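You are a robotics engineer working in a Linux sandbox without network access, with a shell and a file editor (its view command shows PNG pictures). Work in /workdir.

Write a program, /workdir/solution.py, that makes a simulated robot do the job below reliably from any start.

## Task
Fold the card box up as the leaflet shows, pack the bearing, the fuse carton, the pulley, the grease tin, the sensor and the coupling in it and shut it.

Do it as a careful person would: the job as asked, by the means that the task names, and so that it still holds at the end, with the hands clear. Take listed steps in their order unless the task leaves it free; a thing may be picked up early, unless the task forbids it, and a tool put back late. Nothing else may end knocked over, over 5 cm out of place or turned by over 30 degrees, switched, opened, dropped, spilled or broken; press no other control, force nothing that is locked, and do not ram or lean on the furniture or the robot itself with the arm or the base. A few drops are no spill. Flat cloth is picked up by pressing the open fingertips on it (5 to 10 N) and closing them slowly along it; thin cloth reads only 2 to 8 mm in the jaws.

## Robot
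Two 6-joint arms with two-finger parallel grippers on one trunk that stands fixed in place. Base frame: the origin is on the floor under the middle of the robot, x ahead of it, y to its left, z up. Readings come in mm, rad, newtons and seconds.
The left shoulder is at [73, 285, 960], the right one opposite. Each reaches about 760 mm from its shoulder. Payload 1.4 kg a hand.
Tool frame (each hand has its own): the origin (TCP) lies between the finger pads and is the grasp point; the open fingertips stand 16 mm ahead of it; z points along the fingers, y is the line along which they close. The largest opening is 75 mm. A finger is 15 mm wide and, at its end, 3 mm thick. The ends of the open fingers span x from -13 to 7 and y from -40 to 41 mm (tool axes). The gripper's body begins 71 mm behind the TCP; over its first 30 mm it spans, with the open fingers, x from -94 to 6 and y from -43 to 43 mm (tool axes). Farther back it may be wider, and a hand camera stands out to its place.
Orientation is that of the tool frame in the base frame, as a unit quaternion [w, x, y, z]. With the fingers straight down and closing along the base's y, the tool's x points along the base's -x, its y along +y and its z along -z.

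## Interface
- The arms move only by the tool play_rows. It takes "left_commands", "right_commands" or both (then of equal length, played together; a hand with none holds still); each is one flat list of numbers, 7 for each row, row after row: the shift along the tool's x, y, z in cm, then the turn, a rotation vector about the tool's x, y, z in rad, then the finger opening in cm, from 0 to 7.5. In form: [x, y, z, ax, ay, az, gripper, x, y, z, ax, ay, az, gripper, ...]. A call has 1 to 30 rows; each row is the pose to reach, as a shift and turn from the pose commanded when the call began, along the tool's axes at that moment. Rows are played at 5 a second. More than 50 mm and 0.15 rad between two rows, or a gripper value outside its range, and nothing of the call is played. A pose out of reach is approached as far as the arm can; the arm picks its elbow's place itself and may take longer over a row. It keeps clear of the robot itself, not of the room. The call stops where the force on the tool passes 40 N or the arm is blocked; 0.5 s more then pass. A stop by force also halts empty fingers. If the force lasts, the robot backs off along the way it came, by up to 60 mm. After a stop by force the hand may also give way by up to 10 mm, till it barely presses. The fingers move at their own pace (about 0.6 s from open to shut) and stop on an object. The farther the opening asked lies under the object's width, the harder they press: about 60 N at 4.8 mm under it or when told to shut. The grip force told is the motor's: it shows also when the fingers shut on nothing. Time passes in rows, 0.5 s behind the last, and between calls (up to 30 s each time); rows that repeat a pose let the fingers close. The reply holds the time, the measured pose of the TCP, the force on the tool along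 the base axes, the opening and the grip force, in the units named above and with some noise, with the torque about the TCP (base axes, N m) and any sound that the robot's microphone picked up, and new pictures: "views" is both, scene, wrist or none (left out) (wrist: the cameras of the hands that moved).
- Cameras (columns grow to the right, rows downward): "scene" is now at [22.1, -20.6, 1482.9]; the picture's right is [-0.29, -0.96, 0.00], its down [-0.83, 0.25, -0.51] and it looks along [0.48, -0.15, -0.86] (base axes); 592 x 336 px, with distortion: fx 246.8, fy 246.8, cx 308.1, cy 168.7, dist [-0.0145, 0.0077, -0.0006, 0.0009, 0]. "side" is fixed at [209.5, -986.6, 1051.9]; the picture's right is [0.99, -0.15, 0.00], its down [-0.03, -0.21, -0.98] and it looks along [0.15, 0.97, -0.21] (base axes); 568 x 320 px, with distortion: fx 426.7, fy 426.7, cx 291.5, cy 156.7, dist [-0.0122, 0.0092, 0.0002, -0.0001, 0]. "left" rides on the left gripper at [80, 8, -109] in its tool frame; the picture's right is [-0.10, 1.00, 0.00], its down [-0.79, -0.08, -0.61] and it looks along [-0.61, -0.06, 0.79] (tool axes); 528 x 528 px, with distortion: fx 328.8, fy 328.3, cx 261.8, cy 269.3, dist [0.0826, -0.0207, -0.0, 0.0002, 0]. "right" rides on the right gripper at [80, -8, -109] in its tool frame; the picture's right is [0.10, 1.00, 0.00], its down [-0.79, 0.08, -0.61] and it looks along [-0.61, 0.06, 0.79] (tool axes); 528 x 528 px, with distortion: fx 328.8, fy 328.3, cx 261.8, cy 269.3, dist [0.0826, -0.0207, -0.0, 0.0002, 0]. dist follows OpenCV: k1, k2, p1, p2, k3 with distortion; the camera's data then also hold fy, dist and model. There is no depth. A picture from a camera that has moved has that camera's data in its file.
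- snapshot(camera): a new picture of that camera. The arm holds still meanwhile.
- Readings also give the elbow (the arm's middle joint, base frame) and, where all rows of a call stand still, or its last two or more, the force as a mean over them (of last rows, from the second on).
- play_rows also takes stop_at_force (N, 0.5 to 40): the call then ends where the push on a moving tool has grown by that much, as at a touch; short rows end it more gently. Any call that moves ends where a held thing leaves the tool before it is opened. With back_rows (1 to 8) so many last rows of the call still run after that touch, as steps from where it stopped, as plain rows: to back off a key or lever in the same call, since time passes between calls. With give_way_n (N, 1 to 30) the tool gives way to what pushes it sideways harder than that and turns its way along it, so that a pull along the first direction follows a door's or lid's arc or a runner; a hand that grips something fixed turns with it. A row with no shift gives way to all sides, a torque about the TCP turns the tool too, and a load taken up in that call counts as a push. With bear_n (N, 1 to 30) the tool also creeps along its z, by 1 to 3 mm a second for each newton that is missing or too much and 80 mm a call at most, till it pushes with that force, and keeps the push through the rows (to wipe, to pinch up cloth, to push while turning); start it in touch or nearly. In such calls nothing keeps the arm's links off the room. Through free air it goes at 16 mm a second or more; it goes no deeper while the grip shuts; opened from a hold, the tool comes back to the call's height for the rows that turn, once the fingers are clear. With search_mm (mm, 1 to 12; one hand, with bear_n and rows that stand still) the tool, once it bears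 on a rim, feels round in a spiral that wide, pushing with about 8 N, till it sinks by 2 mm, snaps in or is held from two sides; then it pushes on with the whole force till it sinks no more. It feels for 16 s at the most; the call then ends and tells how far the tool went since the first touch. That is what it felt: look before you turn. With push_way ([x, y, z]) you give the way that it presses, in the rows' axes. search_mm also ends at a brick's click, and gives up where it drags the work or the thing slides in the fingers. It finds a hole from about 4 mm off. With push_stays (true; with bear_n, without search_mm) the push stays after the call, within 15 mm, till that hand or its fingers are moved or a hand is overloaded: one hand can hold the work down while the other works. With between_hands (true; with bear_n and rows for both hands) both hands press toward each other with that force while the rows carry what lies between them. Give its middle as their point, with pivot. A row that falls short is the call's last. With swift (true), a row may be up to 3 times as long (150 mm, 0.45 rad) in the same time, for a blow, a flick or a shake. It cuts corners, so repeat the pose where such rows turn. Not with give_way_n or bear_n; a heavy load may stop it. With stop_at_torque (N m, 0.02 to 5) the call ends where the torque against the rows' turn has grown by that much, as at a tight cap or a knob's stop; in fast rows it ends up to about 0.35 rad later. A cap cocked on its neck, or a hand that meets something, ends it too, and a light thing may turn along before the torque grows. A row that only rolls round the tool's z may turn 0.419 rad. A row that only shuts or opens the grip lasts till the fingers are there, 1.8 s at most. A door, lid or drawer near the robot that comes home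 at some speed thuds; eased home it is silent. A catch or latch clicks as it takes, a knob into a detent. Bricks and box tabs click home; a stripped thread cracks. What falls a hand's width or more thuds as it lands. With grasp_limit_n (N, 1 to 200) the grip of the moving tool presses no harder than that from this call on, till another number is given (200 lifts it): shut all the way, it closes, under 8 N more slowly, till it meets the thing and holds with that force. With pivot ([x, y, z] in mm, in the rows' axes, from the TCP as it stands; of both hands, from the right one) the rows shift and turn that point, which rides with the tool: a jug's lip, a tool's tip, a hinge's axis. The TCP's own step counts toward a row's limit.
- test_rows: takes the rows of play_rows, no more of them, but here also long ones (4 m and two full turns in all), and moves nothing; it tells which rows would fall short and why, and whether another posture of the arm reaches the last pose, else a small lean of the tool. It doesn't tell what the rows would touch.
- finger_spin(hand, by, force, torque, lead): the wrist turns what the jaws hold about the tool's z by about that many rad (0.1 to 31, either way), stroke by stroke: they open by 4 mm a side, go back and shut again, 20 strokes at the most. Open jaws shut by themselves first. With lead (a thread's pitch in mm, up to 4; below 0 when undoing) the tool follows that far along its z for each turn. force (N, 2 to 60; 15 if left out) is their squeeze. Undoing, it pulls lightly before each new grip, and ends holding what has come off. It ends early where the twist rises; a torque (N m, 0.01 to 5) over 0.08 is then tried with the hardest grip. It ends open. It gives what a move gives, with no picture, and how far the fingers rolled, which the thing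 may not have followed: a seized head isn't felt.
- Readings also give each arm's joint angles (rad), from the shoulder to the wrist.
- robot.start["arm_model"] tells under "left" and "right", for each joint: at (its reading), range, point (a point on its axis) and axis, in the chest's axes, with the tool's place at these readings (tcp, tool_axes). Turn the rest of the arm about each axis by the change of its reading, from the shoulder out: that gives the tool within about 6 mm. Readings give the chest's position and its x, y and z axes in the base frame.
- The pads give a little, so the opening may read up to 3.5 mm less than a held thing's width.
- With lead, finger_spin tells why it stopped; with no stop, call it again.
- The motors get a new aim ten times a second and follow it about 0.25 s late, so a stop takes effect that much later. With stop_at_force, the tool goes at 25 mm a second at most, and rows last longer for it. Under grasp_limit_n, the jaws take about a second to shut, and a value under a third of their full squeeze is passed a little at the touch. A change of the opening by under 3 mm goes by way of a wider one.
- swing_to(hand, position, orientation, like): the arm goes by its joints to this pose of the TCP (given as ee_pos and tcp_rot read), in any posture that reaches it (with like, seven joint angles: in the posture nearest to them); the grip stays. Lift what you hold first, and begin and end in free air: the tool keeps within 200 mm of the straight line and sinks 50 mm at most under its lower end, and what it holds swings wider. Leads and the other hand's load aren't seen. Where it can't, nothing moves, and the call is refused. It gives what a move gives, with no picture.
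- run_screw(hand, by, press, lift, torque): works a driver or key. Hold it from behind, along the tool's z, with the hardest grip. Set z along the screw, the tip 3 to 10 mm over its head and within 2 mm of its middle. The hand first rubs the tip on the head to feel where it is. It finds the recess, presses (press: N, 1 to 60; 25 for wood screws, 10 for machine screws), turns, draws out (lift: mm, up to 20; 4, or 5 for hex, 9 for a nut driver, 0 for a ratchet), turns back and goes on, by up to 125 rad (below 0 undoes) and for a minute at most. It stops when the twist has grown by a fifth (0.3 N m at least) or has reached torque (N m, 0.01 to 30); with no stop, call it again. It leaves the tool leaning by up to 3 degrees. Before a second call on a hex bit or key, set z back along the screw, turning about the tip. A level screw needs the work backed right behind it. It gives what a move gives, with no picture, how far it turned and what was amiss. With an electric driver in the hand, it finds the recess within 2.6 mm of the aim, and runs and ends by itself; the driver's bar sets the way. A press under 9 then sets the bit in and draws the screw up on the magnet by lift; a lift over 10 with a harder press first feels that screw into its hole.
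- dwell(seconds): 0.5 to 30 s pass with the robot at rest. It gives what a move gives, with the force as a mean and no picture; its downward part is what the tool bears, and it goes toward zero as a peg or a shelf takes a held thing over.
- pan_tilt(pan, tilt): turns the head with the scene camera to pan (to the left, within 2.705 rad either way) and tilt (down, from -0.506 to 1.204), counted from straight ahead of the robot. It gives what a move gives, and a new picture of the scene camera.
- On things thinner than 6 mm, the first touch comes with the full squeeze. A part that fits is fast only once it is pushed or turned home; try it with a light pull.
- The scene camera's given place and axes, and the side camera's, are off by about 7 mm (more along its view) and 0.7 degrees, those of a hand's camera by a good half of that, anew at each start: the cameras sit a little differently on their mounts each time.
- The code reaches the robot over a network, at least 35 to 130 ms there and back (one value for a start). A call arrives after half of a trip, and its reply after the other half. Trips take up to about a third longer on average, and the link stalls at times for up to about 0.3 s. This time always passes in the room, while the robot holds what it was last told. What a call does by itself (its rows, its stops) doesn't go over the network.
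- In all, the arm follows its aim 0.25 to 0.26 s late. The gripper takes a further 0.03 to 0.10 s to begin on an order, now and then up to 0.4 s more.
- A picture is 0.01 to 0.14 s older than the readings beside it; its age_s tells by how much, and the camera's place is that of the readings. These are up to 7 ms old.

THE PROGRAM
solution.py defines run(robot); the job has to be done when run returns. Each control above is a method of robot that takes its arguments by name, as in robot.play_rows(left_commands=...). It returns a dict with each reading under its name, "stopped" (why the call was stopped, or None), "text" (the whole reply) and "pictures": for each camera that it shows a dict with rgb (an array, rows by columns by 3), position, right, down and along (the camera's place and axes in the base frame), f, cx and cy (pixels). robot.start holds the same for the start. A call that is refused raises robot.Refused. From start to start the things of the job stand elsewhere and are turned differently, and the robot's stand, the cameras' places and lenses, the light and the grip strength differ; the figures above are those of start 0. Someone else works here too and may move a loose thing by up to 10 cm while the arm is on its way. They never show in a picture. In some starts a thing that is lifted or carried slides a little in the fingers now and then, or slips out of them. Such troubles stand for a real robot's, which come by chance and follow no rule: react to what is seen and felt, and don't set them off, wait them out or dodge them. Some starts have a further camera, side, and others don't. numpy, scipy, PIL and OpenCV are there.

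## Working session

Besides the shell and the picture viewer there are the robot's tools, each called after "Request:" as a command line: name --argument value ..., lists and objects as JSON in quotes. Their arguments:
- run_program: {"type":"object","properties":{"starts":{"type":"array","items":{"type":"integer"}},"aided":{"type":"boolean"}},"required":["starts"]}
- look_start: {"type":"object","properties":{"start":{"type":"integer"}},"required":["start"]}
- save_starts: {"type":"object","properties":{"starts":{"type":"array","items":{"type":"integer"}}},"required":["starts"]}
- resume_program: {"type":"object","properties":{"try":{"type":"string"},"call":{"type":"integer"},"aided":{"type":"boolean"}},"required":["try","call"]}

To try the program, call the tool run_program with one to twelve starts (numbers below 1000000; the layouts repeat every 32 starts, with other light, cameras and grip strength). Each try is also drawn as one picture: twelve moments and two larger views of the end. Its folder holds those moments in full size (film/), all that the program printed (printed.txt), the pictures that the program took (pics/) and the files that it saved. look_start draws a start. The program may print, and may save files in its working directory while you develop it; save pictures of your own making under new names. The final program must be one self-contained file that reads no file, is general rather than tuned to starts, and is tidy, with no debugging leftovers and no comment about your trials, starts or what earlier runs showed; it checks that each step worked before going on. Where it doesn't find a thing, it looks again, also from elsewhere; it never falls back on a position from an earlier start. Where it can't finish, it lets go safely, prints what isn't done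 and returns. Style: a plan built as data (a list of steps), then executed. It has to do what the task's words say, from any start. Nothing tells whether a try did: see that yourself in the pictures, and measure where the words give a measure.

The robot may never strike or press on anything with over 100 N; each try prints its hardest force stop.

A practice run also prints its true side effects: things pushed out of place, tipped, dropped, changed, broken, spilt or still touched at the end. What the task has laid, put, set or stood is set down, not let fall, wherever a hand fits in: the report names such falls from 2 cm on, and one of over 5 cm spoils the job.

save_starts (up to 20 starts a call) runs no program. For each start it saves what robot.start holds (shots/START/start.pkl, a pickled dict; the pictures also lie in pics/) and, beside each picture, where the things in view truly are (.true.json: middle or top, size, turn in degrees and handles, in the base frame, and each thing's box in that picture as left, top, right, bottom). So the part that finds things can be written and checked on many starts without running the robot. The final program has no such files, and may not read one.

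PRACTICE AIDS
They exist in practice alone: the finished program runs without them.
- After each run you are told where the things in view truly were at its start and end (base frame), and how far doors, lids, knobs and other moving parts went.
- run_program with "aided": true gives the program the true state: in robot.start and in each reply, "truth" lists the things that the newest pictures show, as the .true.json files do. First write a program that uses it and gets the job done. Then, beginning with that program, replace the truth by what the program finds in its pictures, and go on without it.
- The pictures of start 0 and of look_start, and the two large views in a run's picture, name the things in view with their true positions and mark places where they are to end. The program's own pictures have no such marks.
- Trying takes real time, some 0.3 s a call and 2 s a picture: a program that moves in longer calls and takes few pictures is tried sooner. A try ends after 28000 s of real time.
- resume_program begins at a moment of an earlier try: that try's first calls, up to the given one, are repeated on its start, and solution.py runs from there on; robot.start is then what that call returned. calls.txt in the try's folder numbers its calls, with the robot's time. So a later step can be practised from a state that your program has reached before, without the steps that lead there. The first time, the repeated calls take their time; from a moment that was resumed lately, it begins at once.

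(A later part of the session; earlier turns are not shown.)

```bash
cd /workdir; sed -n 228,440p src/i_fold.py
```

```text
    def withdraw(self):
        """Bring both hands clear of whatever they touch; a part that one of them holds is set down first."""
        cell = self.cell
        for hand in sorted(HANDS, key=lambda hand: hand == self.holder):
            arm = cell.arms[hand]
            try:
                here = Way(*cell.at(hand), arm.grip, pace=12)
                if hand == cell.load and arm.width > 12:
                    cell.move({hand: [here._replace(p=vec(*here.p[:2], 8), pace=5)]}, stop_at_force=12)
            except Trouble:
                pass
            try:
                here = Way(*cell.at(hand), min(arm.width + 12, 75) if arm.width > 1.5 else 0., pace=12)
                if hand == cell.load or cell.card_room(arm.body(arm.q)) < 8:
                    cell.move({hand: [here, here, here._replace(p=here.p - 45 * here.R[:, 2] + 20 * EZ)]}, grasp_limit_n=200)
            except Trouble:
                pass
        self.holder = cell.load = None

    def on_base(self, weight):
        return partial(self.presses, weight)

    def begin(self, *strokes):
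        """Make ready for the first of some strokes that can be made, sliding the box elsewhere if need be; tells which one."""
        def judge():
            for i, stroke in enumerate(strokes):
                best = self.choose(stroke)
                if np.isfinite(best[0]):
                    return best[0] + i / 3, i, *best[1:]
            return np.inf,

        _, i, hand, choice, hold = self.station(judge)
        self.engage(hand, choice, hold, strokes[i].ways[0])
        return i

    def engage(self, hand, choice, hold, first):
        """Take the hold, and bring the working hand to its first waypoint."""
        self.hand, self.choice, self.shift = hand, choice, np.zeros(3)
        if hold:
            self.hold(OTHER[hand], hold)
        else:
            self.let_go()
            self.cell.park(OTHER[hand])
        self.cell.reach(hand, pick(first, choice))
        self.cell.settle(hand)
        self.lookout.glance(hand)

    def station(self, judge, fair=2.6):
        """What a judge makes of a step where the box lies. If it goes much better elsewhere, the box is slid there instead."""
        world, here, verdict = self.world, self.world.pose, judge()
        if verdict[0] < fair or not self.homes:
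            return verdict
        walls = [wall for wall in ('front', 'side_r', 'side_l') if world.angles()[wall] > 70]
        poses, room, distance, before = self.cell.slides(bool(walls))
        off = np.min([np.hypot((poses[:, 0] - x) / 25, np.degrees(wrap(np.radians(poses[:, 2] - yaw))) / 10 * bool(walls)) for x, yaw in self.homes], 0)
        prices = off / 2 + distance / 600 + abs(poses[:, 1] - 90) / 250 + np.maximum(35 - room, 0) / 20
        best, found = (verdict[0] - .8, None), 0
        for _ in range(40):
            i = prices.argmin()
            if not np.isfinite(prices[i]) or found == 4:
                break
            world.pose = poses[i]
            price = judge()[0]
            best, found = min(best, (price + prices[i] / 3, i), key=lambda option: option[0]), found + np.isfinite(price) * (1 + (price < fair))
            prices[(abs(poses - poses[i]) < (20, 35, 10)).all(1)] = np.inf
        world.pose = here
        if best[1] is None:
            if np.isfinite(verdict[0]):
                return verdict
            raise Trouble('there is no place for the box where the arms can do it')
        path = [best[1]]
        while before[path[0]] >= 0:
            path.insert(0, before[path[0]])
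        path = np.vstack([here, poses[path[1:] or path]])
        path[:, 2] = np.unwrap(path[:, 2], period=360)
        path[1:-1] = (path[:-2] + path[1:-1] + path[2:]) / 3
        self.carry(path[1:], walls) if walls else self.drag(path[1:])
        raise Slid('the box had to be slid to a better place')

    def work(self, *ways):
        plan = {self.hand: [pick(way._replace(p=way.p + self.shift), self.choice) for way in ways]}
        if self.holder:
            plan[self.holder] = [self.braced(self.holding, way) for way in plan[self.hand]]
        self.cell.move(plan)

    def error(self, way):
        """How far the working fingertips are from a waypoint."""
        return self.cell.at(self.hand)[0] - pick(way, self.choice).p - self.shift

    def pry(self, fold, radius, squeeze, end):
        """Lift a panel that lies flat: a finger's pad presses on its free edge and takes it up by friction.

        A small lift comes first, which leaves a gap under the edge for a surer hold."""
        edge = Edge(fold, self.world.angles(), radius, (0, -20, 20), 16)
        out, small = edge.crease.out, np.degrees(13 / radius)
        above = edge.way(0, 10, 30, NO_FORCE, 15)
        down = [edge.way(0, 8, 7, NO_FORCE, 12), edge.way(0, 8, 0, NO_FORCE, 2.3), edge.way(0, 8, 0, -2 * EZ), edge.way(0, 8, 0, -5 * EZ)]
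        engage = [edge.way(0, 0, 0, -weight * EZ - push * out, 4) for weight, push in ((5, 2), (5, squeeze), (5, squeeze), (2, squeeze))]
        leave = [edge.way(end * .75, 0, -2, -3 * out, 15), edge.way(rest(end), 2, 0, NO_FORCE, 15), edge.way(rest(end), 9, 6, NO_FORCE, 15),
                 edge.way(rest(end), 9, 30, NO_FORCE, 15)]
        self.begin(Stroke(edge.cost, [above, *down, *engage, *edge.lift(0, end, squeeze, 0), *leave], [*carried_by(fold), 'base'], self.on_base(20)))
        primed = False
        for attempt in range(8):
            self.work(*down)
            self.feel_table(down[-1])
            lift = edge.lift(0, end if primed else small, squeeze, 0)
            self.work(*engage, *lift)
            self.note('pry', lift[-1])
            if self.error(lift[-1]) @ out < -22:
                self.work(*(edge.way(end, beyond, 12, NO_FORCE, 20) for beyond in (-25, 25)), above)
                primed = False
            elif primed:
                self.world.assume(**{fold: rest(end) * 49 / radius * 1.3})
                return self.work(*leave)
            else:
                self.cell.call('dwell', seconds=3 + attempt)
                self.work(edge.way(small * .6, 0, 0, -3 * out), edge.way(0, 0, 2, NO_FORCE), down[0])
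                primed = True
        raise Trouble(f'the edge of the {fold} keeps slipping')

    def feel_table(self, way):
        """Lower the stroke till the fingertips bear on the table, and take the height found for its level."""
        for _ in range(4):
            self.note('table', way)
            error = self.error(way)[2]
            if error > -2.2:
                break
            self.shift[2] += error - 1
            self.work(way, way)
        self.shift[2] += error + 1

    def reached(self, fold, force):
        """The angle to which the working fingers, as they stand and bend, have pushed a panel."""
        (p, R), angles = self.cell.at(self.hand), self.world.angles()
        angle = (Crease(fold, angles).angle(p) + 90) % 360 - 90
        for _ in range(8):
            angle += overlap(finger_balls(p - FLEX * force, R, self.cell.arms[self.hand].grip), fold, {**angles, fold: angle})
        return angle

    def push(self, fold, end=140, radius=38):
        """Push a side round its crease from behind with the shut fingertips, far enough for it to stay upright."""
        angles = self.world.angles()
        crease, start, settled = Crease(fold, angles), angles[fold], .59 * end
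        place, lean, swing, roll = grid((0, -30, 30), (25, 35, 45), (-55, -30, 0, 30, 55), range(0, 360, 45))
        R, first = leaning(rz(swing) @ crease.out, lean, rz(roll) @ crease.out), max(start - 14, 6)

        def way(angle, share, pace=9.):
            ahead = crease.way(angle + 90)
            p = crease.at(angle, radius, place) - ahead * col(CARD / 2 + extent(R, ahead))
            if angle > 70:
                p -= ahead * col(np.maximum(0, overlap(finger_balls(p, R, 0), fold, {**angles, fold: angle})))
            p[:, 2] = np.maximum(p[:, 2], 4 + extent(R, -EZ))
            return Way(p, R, 0., ahead * share * moment(fold) / radius, {fold: max(angle, start)}, pace)

        arc = [way(a, np.clip((a - start + 5) / 20, 0, 1), 12) for a in np.linspace(first, end - 7, 2 + int((end - first) / 16))]
        entry = arc[0]._replace(p=arc[0].p + 28 * crease.out, force=NO_FORCE, pace=15)
        leave = [way(a, share, 20)._replace(folds={fold: max(a, settled)}) for a, share in zip(np.linspace(end, settled - 22, 5)[1:], (.6, .3, 0, 0))]
        leave.append(leave[-1]._replace(p=leave[-1].p + 40 * EZ + 10 * crease.out))
        shank = (crease.at(end, radius, place) - way(end, 1).p) @ crease.way(end + 90) - extent(R, crease.way(end + 90))
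        cost = abs(place) / 100 + .3 * (roll % 180 != 90) + shank / 8 + abs(lean - 35) / 40 + abs(swing) / 80
        self.begin(Stroke(cost, [entry._replace(p=entry.p + 40 * EZ), entry, *arc, way(end, 1), *leave], [fold], self.on_base(20)))
        self.work(entry, *arc)
        aimed = end - 7
        for _ in range(3):
            short = end - self.reached(fold, arc[-1].force)
            if short < 1.5:
                break
            aimed += min(short, 12)
            self.work(way(aimed, 1))
        self.cell.wait(10)
        self.note(f'reached {self.reached(fold, arc[-1].force):.1f}', way(aimed, 1))
        self.work(*leave)
        self.world.assume(**{fold: settled})

    def settle(self, way, axes=(1, 1, 1)):
        """Go to a waypoint, and make good what the arm falls short of it."""
        self.work(way)
        self.work(way._replace(p=way.p - np.clip(self.error(way), -8, 8) * axes))

    def curl(self, away=36, low=5, wait=10):
        """Raise the front wall by its flap, pinch the flap, and carry it back down so that the wall top is creased."""
        angles = self.world.angles()
        edge = Edge('front', angles, 101.2, (0, -15, 15), 45)
        crease, start = edge.crease, angles['front'] + angles['top'] / 2

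        def pinch(angle, lean, grip, push, up=3., pace=9.):
            p = crease.at(angle, 49.2, edge.place) + col(up + 5 * abs(sin(edge.tilt))) * crease.way(90 - lean)
            return Way(p, edge.axes(lean), grip, push * crease.way(angle + 90), {'front': angle, 'top': 90 - lean - angle}, pace)

        entry = [edge.way(start, 9, height, NO_FORCE, 12) for height in (25, -10)]
        rise = edge.lift(start, 76, 5, 10)
        around, grasp = pinch(80, 8, 14., 2), pinch(82, 6, 0., 2)
        carry = [pinch(*row) for row in ((86, -12, 0., 2), (70, -20, 0., -2), (45, -away * .7, 0., -5), (22, -away * .9, 0., -7), (low, -away, 0., -8))]
        back = [pinch(25, -away * .9, 0., -3), pinch(38, -away * .7, 0., 0)]
        leave = [pinch(36, -20, 26., 0), pinch(36, -20, 26., 0, 70, 15)]
        self.begin(Stroke(edge.cost, [*entry, *rise, around, *carry, *back, *leave], FRONT, self.on_base(20)))
        self.work(*entry)
        self.work(*rise)
        self.settle(around, EZ)
        self.note('around', around)
        self.shift[2] = self.cell.here(self.hand).p[2] - pick(around, self.choice).p[2]
        self.work(grasp, grasp)
        self.note('grasp', grasp)
        self.shift[2] = 0
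        for w in carry:
            self.work(w)
            self.note('curl', w)
        self.cell.call('dwell', seconds=wait)
        for ways in back, leave:
            self.work(*ways)
            self.note('curl', ways[-1])
        self.world.assume(front=44, top=52, inner=0)
```

```bash
cd /workdir; cat src/g_cell.py src/f_move.py
```

```text
class Cell:
    """The robot at its table: calls, motions, and what is clear of what."""

    def __init__(self, robot):
        self.robot, self.reply = robot, robot.start
        self.world = World({hand: Kinematics(robot.start, hand) for hand in HANDS})
        self.arms = {hand: Arm(hand, self.world, robot.start) for hand in HANDS}
        self.blocks = {}    # the tray and the leaflet, as prisms
        self.lying = {}     # sightings of the parts outside the box
        self.packed = {}    # sightings of the parts inside it, in the box frame
        self.load = None    # the hand that carries a part
        self.heard = ''

    def call(self, name, **arguments):
        self.reply = getattr(self.robot, name)(**arguments)
        if 'time_s' in self.reply:
            for arm in self.arms.values():
                arm.read(self.reply)
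        self.heard += ' '.join(line for line in self.reply['text'].splitlines() if line.startswith('heard'))
        return self.reply

    def wait(self, seconds):
        for left in np.arange(seconds, 0, -30):
            self.call('dwell', seconds=float(np.clip(left, .5, 30)))

    def to_base(self, p, R):
        Rb, tb = self.world.box()
        return p @ Rb.T + tb, Rb @ R

    def to_box(self, p, R):
        Rb, tb = self.world.box()
        return (p - tb) @ Rb, Rb.T @ R

    def at(self, hand):
        return self.to_box(*self.arms[hand].pose)

    def here(self, hand):
        """The waypoint that a hand was last sent to."""
        return Way(*self.to_box(*self.arms[hand].aimed), self.arms[hand].grip)

    def play(self, tracks, swift=False, **options):
        """Play, for each hand, a list of (joint goal, joint push, opening); all lists equally long."""
        arms = [self.arms[hand] for hand in tracks]
        todo = [np.array([np.r_[arm.command(goal, push), grip] for arm, (goal, push, grip) in zip(arms, row)]) for row in zip(*tracks.values())]
        limits = (125, .39) if swift else (42, .13)
        if swift:
            options['swift'] = True
        for _ in range(40):
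            rows = [np.array([np.r_[arm.told, arm.grip] for arm in arms])]
            for row in todo:
                n = max(arm.rows_needed(a[:6], b[:6], *limits) for arm, a, b in zip(arms, rows[-1], row))
                rows += list(np.linspace(rows[-1], row, n + 1)[1:])
            now, todo = np.array(rows[1:31]), rows[31:]
            reply = self.call('play_rows', **options, **{f'{arm.hand}_commands': arm.rows(now[:, i]) for i, arm in enumerate(arms)})
            if reply['stopped'] and 'held thing left' in reply['stopped'] and not self.load:
                todo = rows[int(re.search(r'row (\d+)', reply['text'])[1]):]
                for arm in self.arms.values():
                    arm.told = arm.q.copy()
            elif reply['stopped'] or 'out of reach' in reply['text']:
                for arm in self.arms.values() if reply['stopped'] else arms:
                    arm.relax()
                raise Trouble(reply['stopped'] or 'a pose was out of reach')
            if not todo:
                break

    def move(self, ways, **options):
        """Lead the fingertips in straight lines through waypoints, given for each hand."""
        tracks = {hand: [] for hand in ways}
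        last = {hand: (*self.arms[hand].aimed, self.arms[hand].push, self.arms[hand].grip) for hand in ways}
        for row in zip(*ways.values()):
            new, n = {}, 1
            for hand, way in zip(ways, row):
                arm, (p0, R0, push0, grip0) = self.arms[hand], last[hand]
                p, R = self.to_base(way.p, way.R)
                push = arm.bend(arm.joints(p, R)[0], self.world.box()[0] @ way.force)
                new[hand] = p, R, push, way.grip
                n = max(n, np.linalg.norm(p - p0) / way.pace, np.linalg.norm(rotvec(R0.T @ R)) / .11,
                        np.abs(push - push0).max() / .07, abs(way.grip - grip0) / 25)
            for t, hand in product(np.linspace(0, 1, int(np.ceil(n)) + 1)[1:], ways):
                (p0, R0, push0, grip0), (p, R, push, grip) = last[hand], new[hand]
                q, margin = self.arms[hand].joints(p0 + t * (p - p0), R0 @ turn(t * rotvec(R0.T @ R)))
                if margin < 0:
                    raise NoWay(f'the {hand} hand cannot reach')
                tracks[hand].append((q, push0 + t * (push - push0), grip0 + t * (grip - grip0)))
            last = new
        self.play(tracks, **options)

    def settle(self, hand):
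        """Make good what an arm in free air falls short of its goal."""
        arm = self.arms[hand]
        for _ in range(2):
            if arm.lag(arm.q, arm.goal - arm.q) > 2:
                arm.trim = arm.trim + .8 * np.clip(arm.goal - arm.q, -.03, .03)
                self.play({hand: [(arm.goal - PLAY * arm.lead / FRICTION, arm.push, arm.grip)]})

    def parts(self):
        """Sightings of all parts in the base frame."""
        return {**self.lying, **{name: Sighting(seen.score, self.to_base(seen.foot, rz(0))[0], seen.yaw + self.world.pose[2]) for name, seen in self.packed.items()}}

    def room(self, balls, spared=0):
        """Clearance of an arm's spheres from the table, the robot's slab and, but for the first few, the things about."""
        upper = balls[..., 2 * len(FINGER):-4, :]
        return np.min([(upper[..., 2] - upper[..., 3]).min(-1) - TABLE, self.things_room(balls[..., spared:, :]), plate_gap(balls)], 0)

    def things_room(self, balls):
        """Clearance of spheres from the tray, the leaflet and the parts that lie about."""
        parts = [[*seen.foot, PARTS[name].length / 2 + 8] for name, seen in self.lying.items()]
        return np.min([gap(balls, np.array([NOTHING, *parts])), *(prism_gap(balls, planes) for planes in self.blocks.values())], 0)

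    def card_room(self, balls, folds={}, touching=()):
        """Clearance of an arm's spheres from the card; the fingers may touch the panels named."""
        Rb, tb = self.world.box()
        return card_gap(placed(balls[..., :-4, :], -tb @ Rb, Rb.T), {**self.world.angles(), **folds}, touching, 2 * len(FINGER))

    def solve(self, hand, ways):
        """Joint goals and pushes for each waypoint of many candidates, and the strain on the arm (inf: no go)."""
        arm, Rb = self.arms[hand], self.world.box()[0]
        p, R, force = (np.array([part + 0 * like for part in parts]) for parts, like in zip(
            zip(*[(way.p, way.R, way.force) for way in ways]), (ways[0].R[..., 0], ways[0].R, ways[0].R[..., 0])))
        q, margin = arm.joints(*self.to_base(p, R))
        push = arm.bend(q, force @ Rb.T)
        margin = np.minimum(margin, arm.kin.inverse(*arm.kin.forward(q + push))[1] + .04).min(0)
        lag = arm.lag(q, push).max(0)
        return q, push, np.where((margin > .06) & (lag < LAG), np.maximum(.06 / np.abs(margin), lag / 90), np.inf)

    def clear(self, hand, ways, q, push, touching, margin=3.):
        """Which of many candidates keep clear of the room and the card at every waypoint."""
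        alive = np.arange(q.shape[1])
        for i in np.argsort(np.arange(len(ways)) % 4, kind='stable'):
            balls = self.arms[hand].body(q[i, alive], ways[i].grip)
            alive = alive[(self.room(balls) > 8) & (ways[i].folds is None or self.card_room(balls, ways[i].folds, touching) > margin)]
            if len(alive) and ways[i].force.any():
                alive = alive[plate_gap(body(self.arms[hand].kin, q[i, alive] + push[i, alive], 0)) > 10]
            if not len(alive):
                break
        return np.isin(np.arange(q.shape[1]), alive)

    def route(self, hand, target, grip, load):
        """Joint angles that lead an arm through free air to the target ones."""
        arm, other = self.arms[hand], self.arms[OTHER[hand]].body()

        def clearance(q):
            balls = arm.body(q, max(grip, arm.width))
            if load is not None:
                balls = np.concatenate([placed(load, arm.true(q)[0] - 8 * EZ, np.eye(3)), balls], -2)
            low = (balls[..., :-4, 2] - balls[..., :-4, 3]).min(-1) - TABLE
            return np.min([self.room(balls), self.card_room(balls), gap(balls, other) - 5, low], 0)

        def lifted(q, height, back):
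            p, R = arm.true(q)
            p = vec(*p[:2], max(p[2], TABLE + height)) + back * unit((arm.kin.foot - p) * [1, 1, 0] + 300 * arm.kin.side * EY)
            for tilt in range(0, 60, 10):
                q, margin = arm.joints(p, turn(np.radians(tilt) * unit(np.cross(p - arm.kin.foot, EZ))) @ R)
                if margin > .05:
                    break
            return np.clip(q, arm.kin.limits[:, 0] + .05, arm.kin.limits[:, 1] - .05)

        ends = min(clearance(arm.goal), 14) - 2, min(clearance(target), 14) - 2
        detours = [[]] + [[lifted(q, height, back) for q in (arm.goal, target)][part]
                          for back in (0, 80) for height in (90, 160, 260) for part in (slice(1, 2), slice(0, 1), slice(0, 2))]
        detours += [[lifted(arm.goal, height, 0), self.parked(hand), lifted(target, height, 0)] for height in (120, 260)]
        for detour in detours:
            stops, track = [arm.goal, *detour, target], []
            for a, b in zip(stops, stops[1:]):
                track += list(np.linspace(a, b, max(arm.rows_needed(a, b, 18, .1), int(np.abs(b - a).max() / .1)) + 1)[1:])
            ramp = 2 * np.arange(len(track))
            if (clearance(np.array(track)) > np.minimum(12, np.minimum(ends[0] + ramp, ends[1] + ramp[::-1]))).all():
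                return track
        raise NoWay(f'no free way for the {hand} hand')

    def travel(self, hand, target, grip, load=None):
        """Go through free air, quickly but with a soft start and stop."""
        arm = self.arms[hand]
        track = np.array([arm.goal, *self.route(hand, target, grip, load)])
        t = np.linspace(0, 1, int(np.ceil(len(track) / (2.4 if load is None else 1.4))) + 2)[1:]
        places = (t - .12 * np.sin(2 * np.pi * t)) * (len(track) - 1)
        goals = np.array([np.interp(places, np.arange(len(track)), joint) for joint in track.T]).T
        arm.trim = np.zeros(6)
        self.play({hand: [(q, np.zeros(6), grip) for q in goals]}, swift=True)

    def joints(self, hand, way):
        return self.arms[hand].joints(*self.to_base(way.p, way.R))[0]

    def reach(self, hand, way):
        self.travel(hand, self.joints(hand, way), way.grip)

    def parked(self, hand):
        side = self.arms[hand].kin.side
        return self.arms[hand].joints(vec(200, 510 * side, 1000), rz(55 * side) @ DOWN)[0]

    def park(self, *hands):
        for hand in hands:
            if np.abs(self.arms[hand].goal - self.parked(hand)).max() > .05:
                self.travel(hand, self.parked(hand), self.arms[hand].grip)

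    def slides(self, turning):
        """For a lattice of box poses: how far the box must slide to each round the other things, and the pose before it."""
        x, y, yaw = self.world.pose
        axes = x + 15. * np.arange((290 - x) // 15, (545 - x) // 15), y + 15. * np.arange((-70 - y) // 15, (340 - y) // 15), yaw + np.arange(0, 360 if turning else 1, 7.5)
        poses, index = np.transpose(grid(*axes)), np.arange(np.prod([len(axis) for axis in axes])).reshape([len(axis) for axis in axes])
        R, t = panel_arrays(self.world.angles())
        points = (apply(R[EDGE_PANEL], EDGE_POINT) + t[EDGE_PANEL])[~EDGE_CREASE][::5]
        room = np.empty(len(poses))
        for some in index.reshape(-1, index.shape[2]).T:
            balls = placed(np.c_[points, 0 * points[:, 0]], vec(*poses[some, :2].T, TABLE), rz(poses[some[0], 2]))
            room[some] = np.minimum(self.things_room(balls), block_gaps(balls[..., :3], *PLATE).min(-1))
        start = np.abs(poses - (x, y, yaw)).sum(1).argmin()
        toll = np.where(room > min(6, room[start] - 1), 1 + np.square(np.maximum(30 - room, 0) / 8), np.inf)
        links = []
        for step in product((-1, 0, 1), repeat=3):
            ahead = np.roll(index, step, (0, 1, 2)).ravel()
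            some = np.flatnonzero((abs(poses[ahead, :2] - poses[:, :2]) < 16).all(1) & np.isfinite(toll[ahead]))
            if any(step) and (turning or not step[2]):
                links.append([15 * np.linalg.norm(step) * toll[ahead[some]], some, ahead[some]])
        lengths, *ends = np.hstack(links)
        return poses, room, *dijkstra(coo_matrix((lengths, np.int64(ends)), (len(poses),) * 2), indices=start, return_predecessors=True)


# ---------------------------------------------------------------------------------------------
# Moving the arms
# ---------------------------------------------------------------------------------------------
FRICTION = vec(.004, .013, .008, .009, .009, .009)   # how far each joint trails its command (rad)
STIFFNESS = vec(80, 80, 80, 10, 10, 10) * 1000       # N mm / rad
LAG = 138.                                           # mm between command and tool at which the arm counts as blocked
Way = namedtuple('Way', 'p R grip force folds pace', defaults=(np.zeros(3), {}, 25.))
Way.__doc__ = """A waypoint in the box frame: fingertips, tool axes, opening, force to exert, folds by then, mm a row."""


def pick(way, i):
    """Some of the candidates that a waypoint holds side by side."""
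    one = lambda a, rank: a[i] if a.ndim > rank else a
    return way._replace(p=one(way.p, 1), R=one(way.R, 2), force=one(way.force, 1))


class Arm:
    """What one arm was told and where it got to. Poses are those of the fingertips, as they truly lie."""

    def __init__(self, hand, world, reading):
        self.hand, self.world, self.kin = hand, world, world.kin[hand]
        self.read(reading)
        self.told = self.q.copy()       # the commanded joint angles
        self.goal = self.q.copy()       # the joint angles that the command is meant to bring about
        self.lead = np.zeros(6)         # the part of the command that overcomes friction
        self.push = np.zeros(6)         # the part that overcomes a load
        self.trim = np.zeros(6)         # the part that makes good what was left over
        self.grip = self.width

    def read(self, reading):
        get = lambda name: reading[f'{self.hand}_{name}']
        q = np.array(get('joint angles'), float)[self.kin.JOINTS]
        J = self.kin.levers(q, np.zeros(3))
        self.q = q + J @ np.linalg.solve(J.T @ J + 1e4 * np.eye(3), get('ee_pos') - self.kin.forward(q)[0])
        self.width, self.force = float(get('grip_width')), np.array(get('wrist_force'), float)

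    @property
    def slack(self):
        return np.tanh((self.told - self.q) / .004)

    def true(self, q, slack=0.0):
        p, R = self.world.tool(self.hand, q, slack)
        return p + R @ TIP, R

    @property
    def pose(self):
        return self.true(self.q, self.slack)

    @property
    def aimed(self):
        return self.true(self.goal, self.lead / FRICTION)

    def joints(self, p, R):
        """Motor angles that put the fingertips at a pose, and their margin to the joints' ends."""
        t, Q = self.world.stand(self.hand)
        q, margin = self.kin.inverse((p - R @ TIP - t) @ Q, Q.T @ R)
        motor = q - self.world.bias(self.hand, q - self.world.x[OFFSET[self.hand]])
        return motor, np.minimum(margin + .05, self.kin.margin(motor))

    def bend(self, q, force):
        """How far the joints give when the fingertips exert a force."""
        return apply(self.kin.levers(q), force) / STIFFNESS

    def lag(self, q, push):
        """How far the command lies from the tool under a push."""
        return np.linalg.norm(self.kin.forward(q + push)[0] - self.kin.forward(q)[0], axis=-1) + 1e-6

    def body(self, q=None, grip=None):
        q = self.goal if q is None else q
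        return placed(body(self.kin, q + self.world.bias(self.hand, q), self.grip if grip is None else grip), *self.world.stand(self.hand))

    def command(self, goal, push):
        """The joint command for the next goal, each joint led by its friction."""
        self.lead = np.clip(self.lead + 12 * (goal + PLAY * self.lead / FRICTION - self.goal), -FRICTION, FRICTION)
        self.goal, self.push = goal + PLAY * self.lead / FRICTION, push
        return np.clip(self.goal + self.lead + self.trim + push, self.kin.limits[:, 0] + .01, self.kin.limits[:, 1] - .01)

    def rows_needed(self, a, b, shift, angle):
        (p0, R0), (p1, R1) = self.kin.forward(a), self.kin.forward(b)
        return int(max(1, np.ceil(np.linalg.norm(p1 - p0) / shift), np.ceil(np.linalg.norm(rotvec(R0.T @ R1)) / angle)))

    def rows(self, commands):
        """Rows for play_rows from joint commands, each with the opening as its seventh number."""
        p0, R0 = self.kin.forward(self.told)
        out = []
        for command in commands:
            p, R = self.kin.forward(command[:6])
            out += [*(R0.T @ (p - p0) / 10), *rotvec(R0.T @ R), np.clip(command[6] / 10, 0, 7.5)]
        self.told, self.grip = commands[-1][:6], commands[-1][6]
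        return [float(v) for v in out]

    def relax(self):
        """Take the measured pose for the commanded one."""
        self.told, self.goal, (self.lead, self.push, self.trim) = self.q.copy(), self.q.copy(), np.zeros((3, 6))
```

```bash
cd /workdir; cat src/k_plan.py dev/x_dev.py; cat dev/mk.sh dev/dry.sh dev/last.sh
```

```text
# ---------------------------------------------------------------------------------------------
# The plan. A step tells what to do, how to see that it is done, which folds it changes, and at
# which distances ahead and turns of the box the arms can do it.
# ---------------------------------------------------------------------------------------------
Step = namedtuple('Step', 'what action done folds homes tries', defaults=(4,))


def build_plan(cell, folder, packer):
    def past(least, *folds):
        return lambda: sum(cell.world.angles()[fold] for fold in folds) > least

    def rolled():
        return past(80, 'front')() and past(165, 'top', 'inner')()

    def shut():
        return past(78, 'back')() and past(173, 'back', 'lid')()

    def unless_shut(done):
        return lambda: done() or shut()

    ahead, before_front = [(400, -90), (420, -100), (380, -75)], [(440, -108), (455, -100), (440, -80)]
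    plan = []
    for side, name in (('side_r', 'right'), ('side_l', 'left')):
        plan += [Step(f'lift the {name} side', partial(folder.pry, side, 49.2, 11, 44), past(12, side), [side], ahead),
                 Step(f'raise the {name} side', partial(folder.push, side), past(72, side), [side], ahead)]
    for ear, name in (('ear_br', 'back right'), ('ear_fr', 'front right'), ('ear_fl', 'front left'), ('ear_bl', 'back left')):
        plan += [Step(f'fold the {name} ear in', partial(folder.twist, ear), unless_shut(past(72, ear)), [ear], [(400, -95), (385, -105), (420, -90)])]
    plan += [
        Step('lift the front wall', partial(folder.pry, 'front', 101.2, 9, 40), past(8, 'front'), ['front', 'top'], before_front),
        Step('raise the front wall', folder.curl, lambda: past(28, 'front')() and past(30, 'top', 'inner')(), ['front', 'top', 'inner'], before_front),
        Step('roll the front wall over the ears', folder.roll, rolled, ['front', 'top', 'inner'], before_front),
        Step('raise the back wall', folder.raise_back, past(28, 'back'), ['back', 'lid'], [(445, -50), (450, -30), (420, -120)]),
        Step('bend the right wing', partial(folder.wring, 'wing_r'), unless_shut(past(86, 'wing_r')), ['wing_r', 'back'], [(490, 52), (475, 60), (490, 165)]),
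        Step('bend the left wing', partial(folder.wring, 'wing_l'), unless_shut(past(86, 'wing_l')), ['wing_l', 'back'], [(475, 125), (455, 140)]),
        Step('bend the tuck', folder.bend_tuck, unless_shut(past(52, 'tuck')), ['tuck', 'back'], [(440, 15), (410, 10), (460, 25)])]
    plan += [Step(f'pack the {name}', partial(packer.pack, name), partial(cell.packed.__contains__, name), [], [(385, -10), (385, -35), (400, 15)], 6) for name in PARTS]
    return plan + [Step('shut the lid', folder.shut, shut, ['back', 'lid', 'tuck'], [(410, 20), (435, 15), (400, -35)])]


def execute(plan, cell, lookout, folder):
    """Work on the first step that is not done, and look at the outcome, till all are done."""
    failures = Counter()
    while step := next((step for step in plan if not step.done()), None):
        if failures[step.what] >= step.tries:
            raise Trouble(f'could not {step.what}')
        folder.homes, cell.heard = step.homes, ''
        try:
            step.action()
            failures[step.what] += 1
            folder.let_go()
        except Trouble as trouble:
            failures[step.what] += .3 if isinstance(trouble, (Slid, Moved)) else 1
            print(f'{step.what}: {trouble}')
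            folder.withdraw()
        lookout.survey(step.folds)


import pickle, os, sys, time, glob
from PIL import Image
np.set_printoptions(precision=1, suppress=True, linewidth=200)
TRUTH = {'side_r': 'right side', 'side_l': 'left side', 'ear_fr': 'right front ear', 'ear_fl': 'left front ear', 'ear_br': 'right back ear', 'ear_bl': 'left back ear', 'front': 'front wall', 'top': 'wall top', 'inner': 'inner wall', 'back': 'back wall', 'lid': 'lid', 'wing_r': 'right lid wing', 'wing_l': 'left lid wing', 'tuck': 'lid flap'}
SHORT = {'card box ' + v: k for k, v in TRUTH.items()}
LOG = []
def log(*a):
    with open('log.txt', 'a') as f: f.write(' '.join(map(str, a)) + '\n')
def ints(v): return '[' + ' '.join(str(int(round(a))) for a in v) + ']'


class Dev(Cell):
    calls = 0; time = 0; truth = []; known = {}; box = None

    def call(self, name, **kw):
        r = super().call(name, **kw); self.calls += 1
        if r.get('stopped'):
            for h, a in self.arms.items():
                (p0, R0), (p1, R1) = a.kin.forward(a.q), a.kin.forward(a.told)
                log('   lag', h, ints(p1 - p0), round(np.linalg.norm(p1 - p0)), round(np.linalg.norm(rotvec(R0.T @ R1)), 2), ints((a.told - a.q) * 1000), ints(a.force), len(kw.get(h + '_commands', [])) // 7)
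        extra = [l for l in r['text'].split('\n') if not l.startswith(('time_s', 'left_', 'right_', 'chest', 'head pan', 'taken', 'stops so')) and 'joints allow' not in l]
        if extra: log('   !!', self.calls, str(extra)[:200])
        self.truth = r.get('truth', [])
        self.known = {**self.known, **{SHORT[t['name']]: t['now'] for t in self.truth if t['name'] in SHORT}}
        for t in self.truth:
            if t['name'] == 'card box': self.box = [*t['centre'], t['yaw'], t['tilt']]
        if 'time_s' in r: self.time = r['time_s']
        return r

    def settle(self, hand):
        a = self.arms[hand]; e = a.q - a.goal; d = lambda: a.kin.forward(a.q)[0] - a.kin.forward(a.goal)[0]; d0 = d()
        super().settle(hand); log('   settle', hand, ints(e * 1000), ints(a.lead * 1000), d0, d())

    def told(self, folds=None):
        now = {SHORT[t['name']]: t['now'] for t in self.truth if t['name'] in SHORT}
        return ' '.join(f'{k}:{v:.0f}' for k, v in now.items() if abs(v) > 1.5 and k not in self.world.locked and (not folds or k in folds)) + (f' box {ints(self.box)}' if self.box else '')


class DevLookout(Lookout):
    def picture(self, camera):
        pic = super().picture(camera); c = self.cell; d = c.reply['pictures'][camera]
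        if not os.environ.get('DRY'):
            pickle.dump(dict(camera=camera, data={k: v for k, v in d.items() if k != 'rgb'}, jpg=cv2.imencode('.png', d['rgb'])[1], slack=pic.slack, truth=c.truth, x=self.world.x.copy(), P=np.float32(self.world.P), locked=self.world.locked,
                q={h: a.q.copy() for h, a in c.arms.items()}, width={h: a.width for h, a in c.arms.items()}, kin={h: self.world.kin[h].__dict__ for h in HANDS}), open(f'p{c.calls:03d}_{camera}.pkl', 'wb'))
        return pic

    def glance(self, hand):
        p = self.world.pose
        try: super().glance(hand)
        finally: log('   glance', self.cell.calls, hand, self.world.pose - p)

    def survey(self, folds=()):
        c = self.cell; c.known = {}; super().survey(folds); A = self.world.angles()
        log(f'SURVEY {c.calls} t {c.time:.0f} cpu {time.process_time():.0f}', ints(self.world.pose), c.box and self.world.pose - np.array(c.box)[[0, 1, 3]], ' '.join(f'{k}:{v:.0f}' + (f'({c.known[k]:.0f})' if k in c.known else '') for k, v in A.items() if k not in self.world.locked and (abs(v) > 3 or abs(c.known.get(k, 0)) > 3)), 'lying', len(c.lying), 'packed', len(c.packed))
        if not os.environ.get('DRY'):
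            keep = dict(calls=c.calls, world={k: v for k, v in self.world.__dict__.items() if k != 'kin'}, kin={h: self.world.kin[h].__dict__ for h in HANDS}, blocks=c.blocks, tray=tuple(self.tray),
                        lying={k: tuple(v) for k, v in c.lying.items()}, packed={k: tuple(v) for k, v in c.packed.items()}, arms={h: {k: v for k, v in a.__dict__.items() if k not in ('world', 'kin')} for h, a in c.arms.items()})
            pickle.dump(keep, open(f'state_{c.calls}.pkl', 'wb'))


def felt(c, hand):
    a = c.arms[hand]; J = a.kin.levers(a.q)
    return c.world.box()[0].T @ np.linalg.lstsq(J / STIFFNESS[:, None] / FRICTION[:, None], (a.told - a.q - a.lead - a.trim) / FRICTION, rcond=None)[0]


class DevFolder(Folder):
    def note(self, what, way):
        c = self.cell; log(f'  {c.calls} {what} at', ints(c.at(self.hand)[0]), 'err', ints(self.error(way)), 'felt', ints(felt(c, self.hand)), f'w {c.arms[self.hand].width:.1f}', *(('hold', ints(c.at(self.holder)[0] - self.holding.p)) if self.holder else ()), c.told())

    def engage(self, hand, choice, hold, first):
        w = pick(first, choice)
        log(f'> {self.cell.calls} {hand} p', ints(w.p), 'z', ints(w.R[:, 2] * 100), 'x', ints(w.R[:, 0] * 100), *(('hold', ints(hold.p), ints(hold.R[:, 2] * 100), ints(hold.R[:, 0] * 100), round(hold.force[2])) if hold else ()))
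        super().engage(hand, choice, hold, first)

    def station(self, judge, fair=2.6):
        def spy():
            v = judge(); tried.append(f'{ints(self.world.pose)}{v[0]:.1f}'); return v
        tried = []; t = time.process_time()
        try: return super().station(spy, fair)
        finally: log('  station', *tried[:12], len(tried), f'{time.process_time() - t:.1f}s')


class DevPacker(Packer):
    def note(self, what, hand, way):
        c = self.cell; log(f'  {c.calls} {what} {hand} at', ints(c.at(hand)[0]), 'err', ints(c.at(hand)[0] - way.p), 'z', ints(way.R[:, 2] * 100), f'w {c.arms[hand].width:.1f}')


def make(robot, path=None):
    if not path: c = Dev(robot)
    else:
        d = pickle.load(open(path, 'rb')); c = Dev.__new__(Dev); c.robot = robot; c.reply = robot.start; c.heard = ''; c.load = None; kin = {}
        for h in HANDS: kin[h] = Kinematics.__new__(Kinematics); kin[h].__dict__.update(d['kin'][h])
        c.world = World(kin); c.world.__dict__.update(d['world']); c.calls = d['calls']; c.arms = {}; c.blocks = d['blocks']
        c.lying, c.packed = ({k: Sighting(*v) for k, v in d[n].items()} for n in ('lying', 'packed'))
        for h in HANDS:
            a = c.arms[h] = Arm.__new__(Arm); a.__dict__.update(d['arms'][h]); a.world = c.world; a.kin = kin[h]
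            if robot.start['time_s'] > 0:
                q = a.q.copy(); a.read(robot.start)
                if np.abs(q - a.q).max() > .004: print('REPLAY DIFFERS', h, (a.q - q) * 1000); a.relax()
    l = DevLookout(c); f = DevFolder(c, l); p = DevPacker(c, l, f)
    if path: l.tray = Sighting(*d['tray'])
    def noted(step):
        def action(): log('==', step.what); step.action()
        return step._replace(action=action)
    return c, l, f, p, [noted(s) for s in build_plan(c, f, p)]


def job(robot, path=None, upto=None):
    c, l, f, p, plan = make(robot, path)
    global print
    say = print
    def print(*a): log('##', *a)
    if upto: plan = plan[:[s.what for s in plan].index(upto) + 1]
    try:
        if not path:
            l.get_bearings(); l.calibrate(); log('calibrated', c.calls, c.time, {k: ints(v.foot) for k, v in c.lying.items()}, l.tray); l.survey()
        execute(plan, c, l, f); say('DONE', c.calls, c.time)
    except Trouble as e:
        say('FAILED', e, c.calls, c.time); log('FAILED', e)
    finally:
        print = say
#!/bin/bash
cd /workdir; cat > /tmp/run_now.py; cat src/*.py dev/x_dev.py /tmp/run_now.py > solution.py; python3 -m py_compile solution.py
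#!/bin/bash
# dry runs of several layouts, one after the other
export OMP_NUM_THREADS=1 OPENBLAS_NUM_THREADS=1
for s in "$@"; do echo "$s: $(timeout 900 python3 -u /workdir/dev/fake.py $s 2>&1 | tail -3 | tr '\n' ' ')"; done
#!/bin/bash
cd /workdir; d=$(ls -d runs/* | tail -1); echo $d; grep -v "stops so far: [0-9]*'\]" $d/printed.txt | cut -c1-260; date
```

```bash
cd /workdir; sed -n 440,452p src/i_fold.py; cat src/b_box.py; ls runs | tail -20; cat /tmp/run_now.py
```

```text
    def roll(self):
        """Push the flap over the ears and down with one finger, while the other finger backs the front wall."""
        angles = self.world.angles()
        edge = Edge('front', angles, 0, (0, -12, 12), 45)
        crease, start, bent = edge.crease, angles['front'], angles['top'] + angles['inner']

        def on_flap(front, total, radius):
            hinge = crease.at(front, 49.2, edge.place) + 6.8 * crease.way(front + min(total, 88))
            return hinge + radius * crease.way(front + total) - CARD / 2 * crease.way(front + total + 90)

        def folds(front, total):
            return {'front': max(front, start), 'top': min(total, 88), 'inner': max(total - 88, 0)}


# ---------------------------------------------------------------------------------------------
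# The card box. Box frame: origin on the table under the middle of the base, x to the box's
# right, y toward its lid, z up. Outlines are those of the flat blank (mm, anticlockwise).
# ---------------------------------------------------------------------------------------------
CARD = 3.0
TABLE = 740.0


def mirrored(outline):
    return [(-x, y) for x, y in outline[::-1]]


def symmetric(half):
    return half + mirrored(half)


SIDE = [(91.5, -73), (140.7, -73), (140.7, 73), (91.5, 73)]
FRONT_EAR = [(95, -73), (95, -133), (129, -133), (138.5, -112), (138.5, -73)]
BACK_EAR = [(95.5, 73), (138.5, 73), (138.5, 112), (130, 131), (95.5, 131)]
WING = [(88, 132), (95, 133.5), (105, 139), (118, 158), (128, 178), (128, 247), (88, 264.4)]
# name: (parent, point on the crease, axis that the fold turns about, outline)
PANELS = {
    'base': (None, None, None, symmetric([(91.5, -76.5), (91.5, 76.5)])),
    'side_r': ('base', (91.5, 0), -EY, SIDE),
    'side_l': ('base', (-91.5, 0), EY, mirrored(SIDE)),
    'ear_fr': ('side_r', (0, -73), -EX, FRONT_EAR),
    'ear_fl': ('side_l', (0, -73), -EX, mirrored(FRONT_EAR)),
    'ear_br': ('side_r', (0, 73), EX, BACK_EAR),
    'ear_bl': ('side_l', (0, 73), EX, mirrored(BACK_EAR)),
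    'front': ('base', (0, -76.5), -EX, symmetric([(93, -125.7), (93, -76.5)])),
    'top': ('front', (0, -125.7), -EX, symmetric([(89.5, -132.5), (89.5, -125.7)])),
    'inner': ('top', (0, -132.5), -EX, symmetric([(86.5, -177.7), (89.3, -132.5)])),
    'back': ('base', (0, 76.5), EX, symmetric([(92, 76.5), (92, 125.7)])),
    'lid': ('back', (0, 125.7), EX, symmetric([(88, 125.7), (88, 270)])),
    'wing_r': ('lid', (88, 0), -EY, WING),
    'wing_l': ('lid', (-88, 0), EY, mirrored(WING)),
    'tuck': ('lid', (0, 270), EX, symmetric([(82.5, 270), (71, 312)])),
}
NAMES = list(PANELS)
FOLDS = NAMES[1:]
TABS = [(35, -181), (65, -181)]
ROLLED = dict(side_r=90, side_l=90, ear_fr=90, ear_fl=90, front=90, top=84, inner=96)    # the folds that the tabs lock


def panel_poses(angles):
    """(R, t) of every panel in the box frame, for fold angles in degrees (0 where not given)."""
    poses = {'base': (np.eye(3), np.zeros(3))}
    for name in FOLDS:
        parent, point, axis, _ = PANELS[name]
        R, t = poses[parent]
        Q, c = turn(axis * np.radians(angles.get(name, 0.0))), vec(*point, CARD / 2)
        poses[name] = (R @ Q, t + R @ (c - Q @ c))
    return poses


def on_panel(name, angles, x, y, z=CARD / 2):
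    """Where the point (x, y, z) of the flat blank lies once it is folded."""
    R, t = panel_poses(angles)[name]
    return R @ vec(x, y, z) + t


def carried_by(fold):
    """The panels that move when this crease is folded."""
    names = [fold]
    for name in FOLDS:
        if PANELS[name][0] in names:
            names.append(name)
    return names


BOUNDS = np.array([[[*np.min(o, 0), 0], [*np.max(o, 0), CARD]] for *_, o in PANELS.values()])


def block_gaps(centres, low, high):
    """Distance of points from a block; below 0 inside it."""
    d = np.maximum(low - centres, centres - high)
    return np.sqrt(np.square(np.maximum(d, 0)).sum(-1)) + np.minimum(d.max(-1), 0)


def card_gap(balls, angles, touching=(), fingers=0):
    """Least distance of spheres (box frame) from the card; the first few may touch the panels named."""
    least = np.full(balls.shape[:-2], np.inf)
    for bounds, (name, (R, t)) in zip(BOUNDS, panel_poses(angles).items()):
        part = balls[..., fingers if name in touching else 0:, :]
        least = np.minimum(least, (block_gaps((part[..., :3] - t) @ R, *bounds) - part[..., 3]).min(-1))
    return least


class Crease:
    """One crease in the box frame, as the folds before it have placed it."""

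    def __init__(self, fold, angles):
        parent, point, axis, outline = PANELS[fold]
        R, t = panel_poses(angles)[parent]
        self.origin, self.axis, self.up = R @ vec(*point, CARD / 2) + t, R @ axis, R[:, 2]
        self.out = np.cross(self.up, self.axis)
        self.along = R @ np.abs(axis)

    def way(self, angle):
        """The direction in which the panel stands from its crease at that angle."""
        return self.out * col(cos(angle)) + self.up * col(sin(angle))

    def at(self, angle, radius, place):
        return self.origin + col(radius) * self.way(angle) + col(place) * self.along

    def angle(self, p):
        return np.degrees(np.arctan2((p - self.origin) @ self.up, (p - self.origin) @ self.out))
054_start30
055_start30
056_start30
057_start30
058_start30
059_start30
060_start3
060_start30
060_start9
061_start1
061_start2
061_start30
062_start1
063_start1
064_start1
065_start1
065_start2
065_start3
065_start30
066_start30


def run(robot):
    c, l, f, p, plan = make(robot, '/workdir/runs/061_start30/state_453.pkl')
    def work(*ways):
        for w in ways:
            Folder.work(f, w); a = c.arms[f.hand]; (p0, R0), (p1, R1) = a.kin.forward(a.q), a.kin.forward(a.told)
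            f.note(f'lag {np.linalg.norm(p1 - p0):.0f} {np.linalg.norm(rotvec(R0.T @ R1)):.2f}', w)
    f.work = work
    try: f.pry('front', 101.2, 9, 40)
    except Trouble as e: print(e, c.reply['text'][:900])
```

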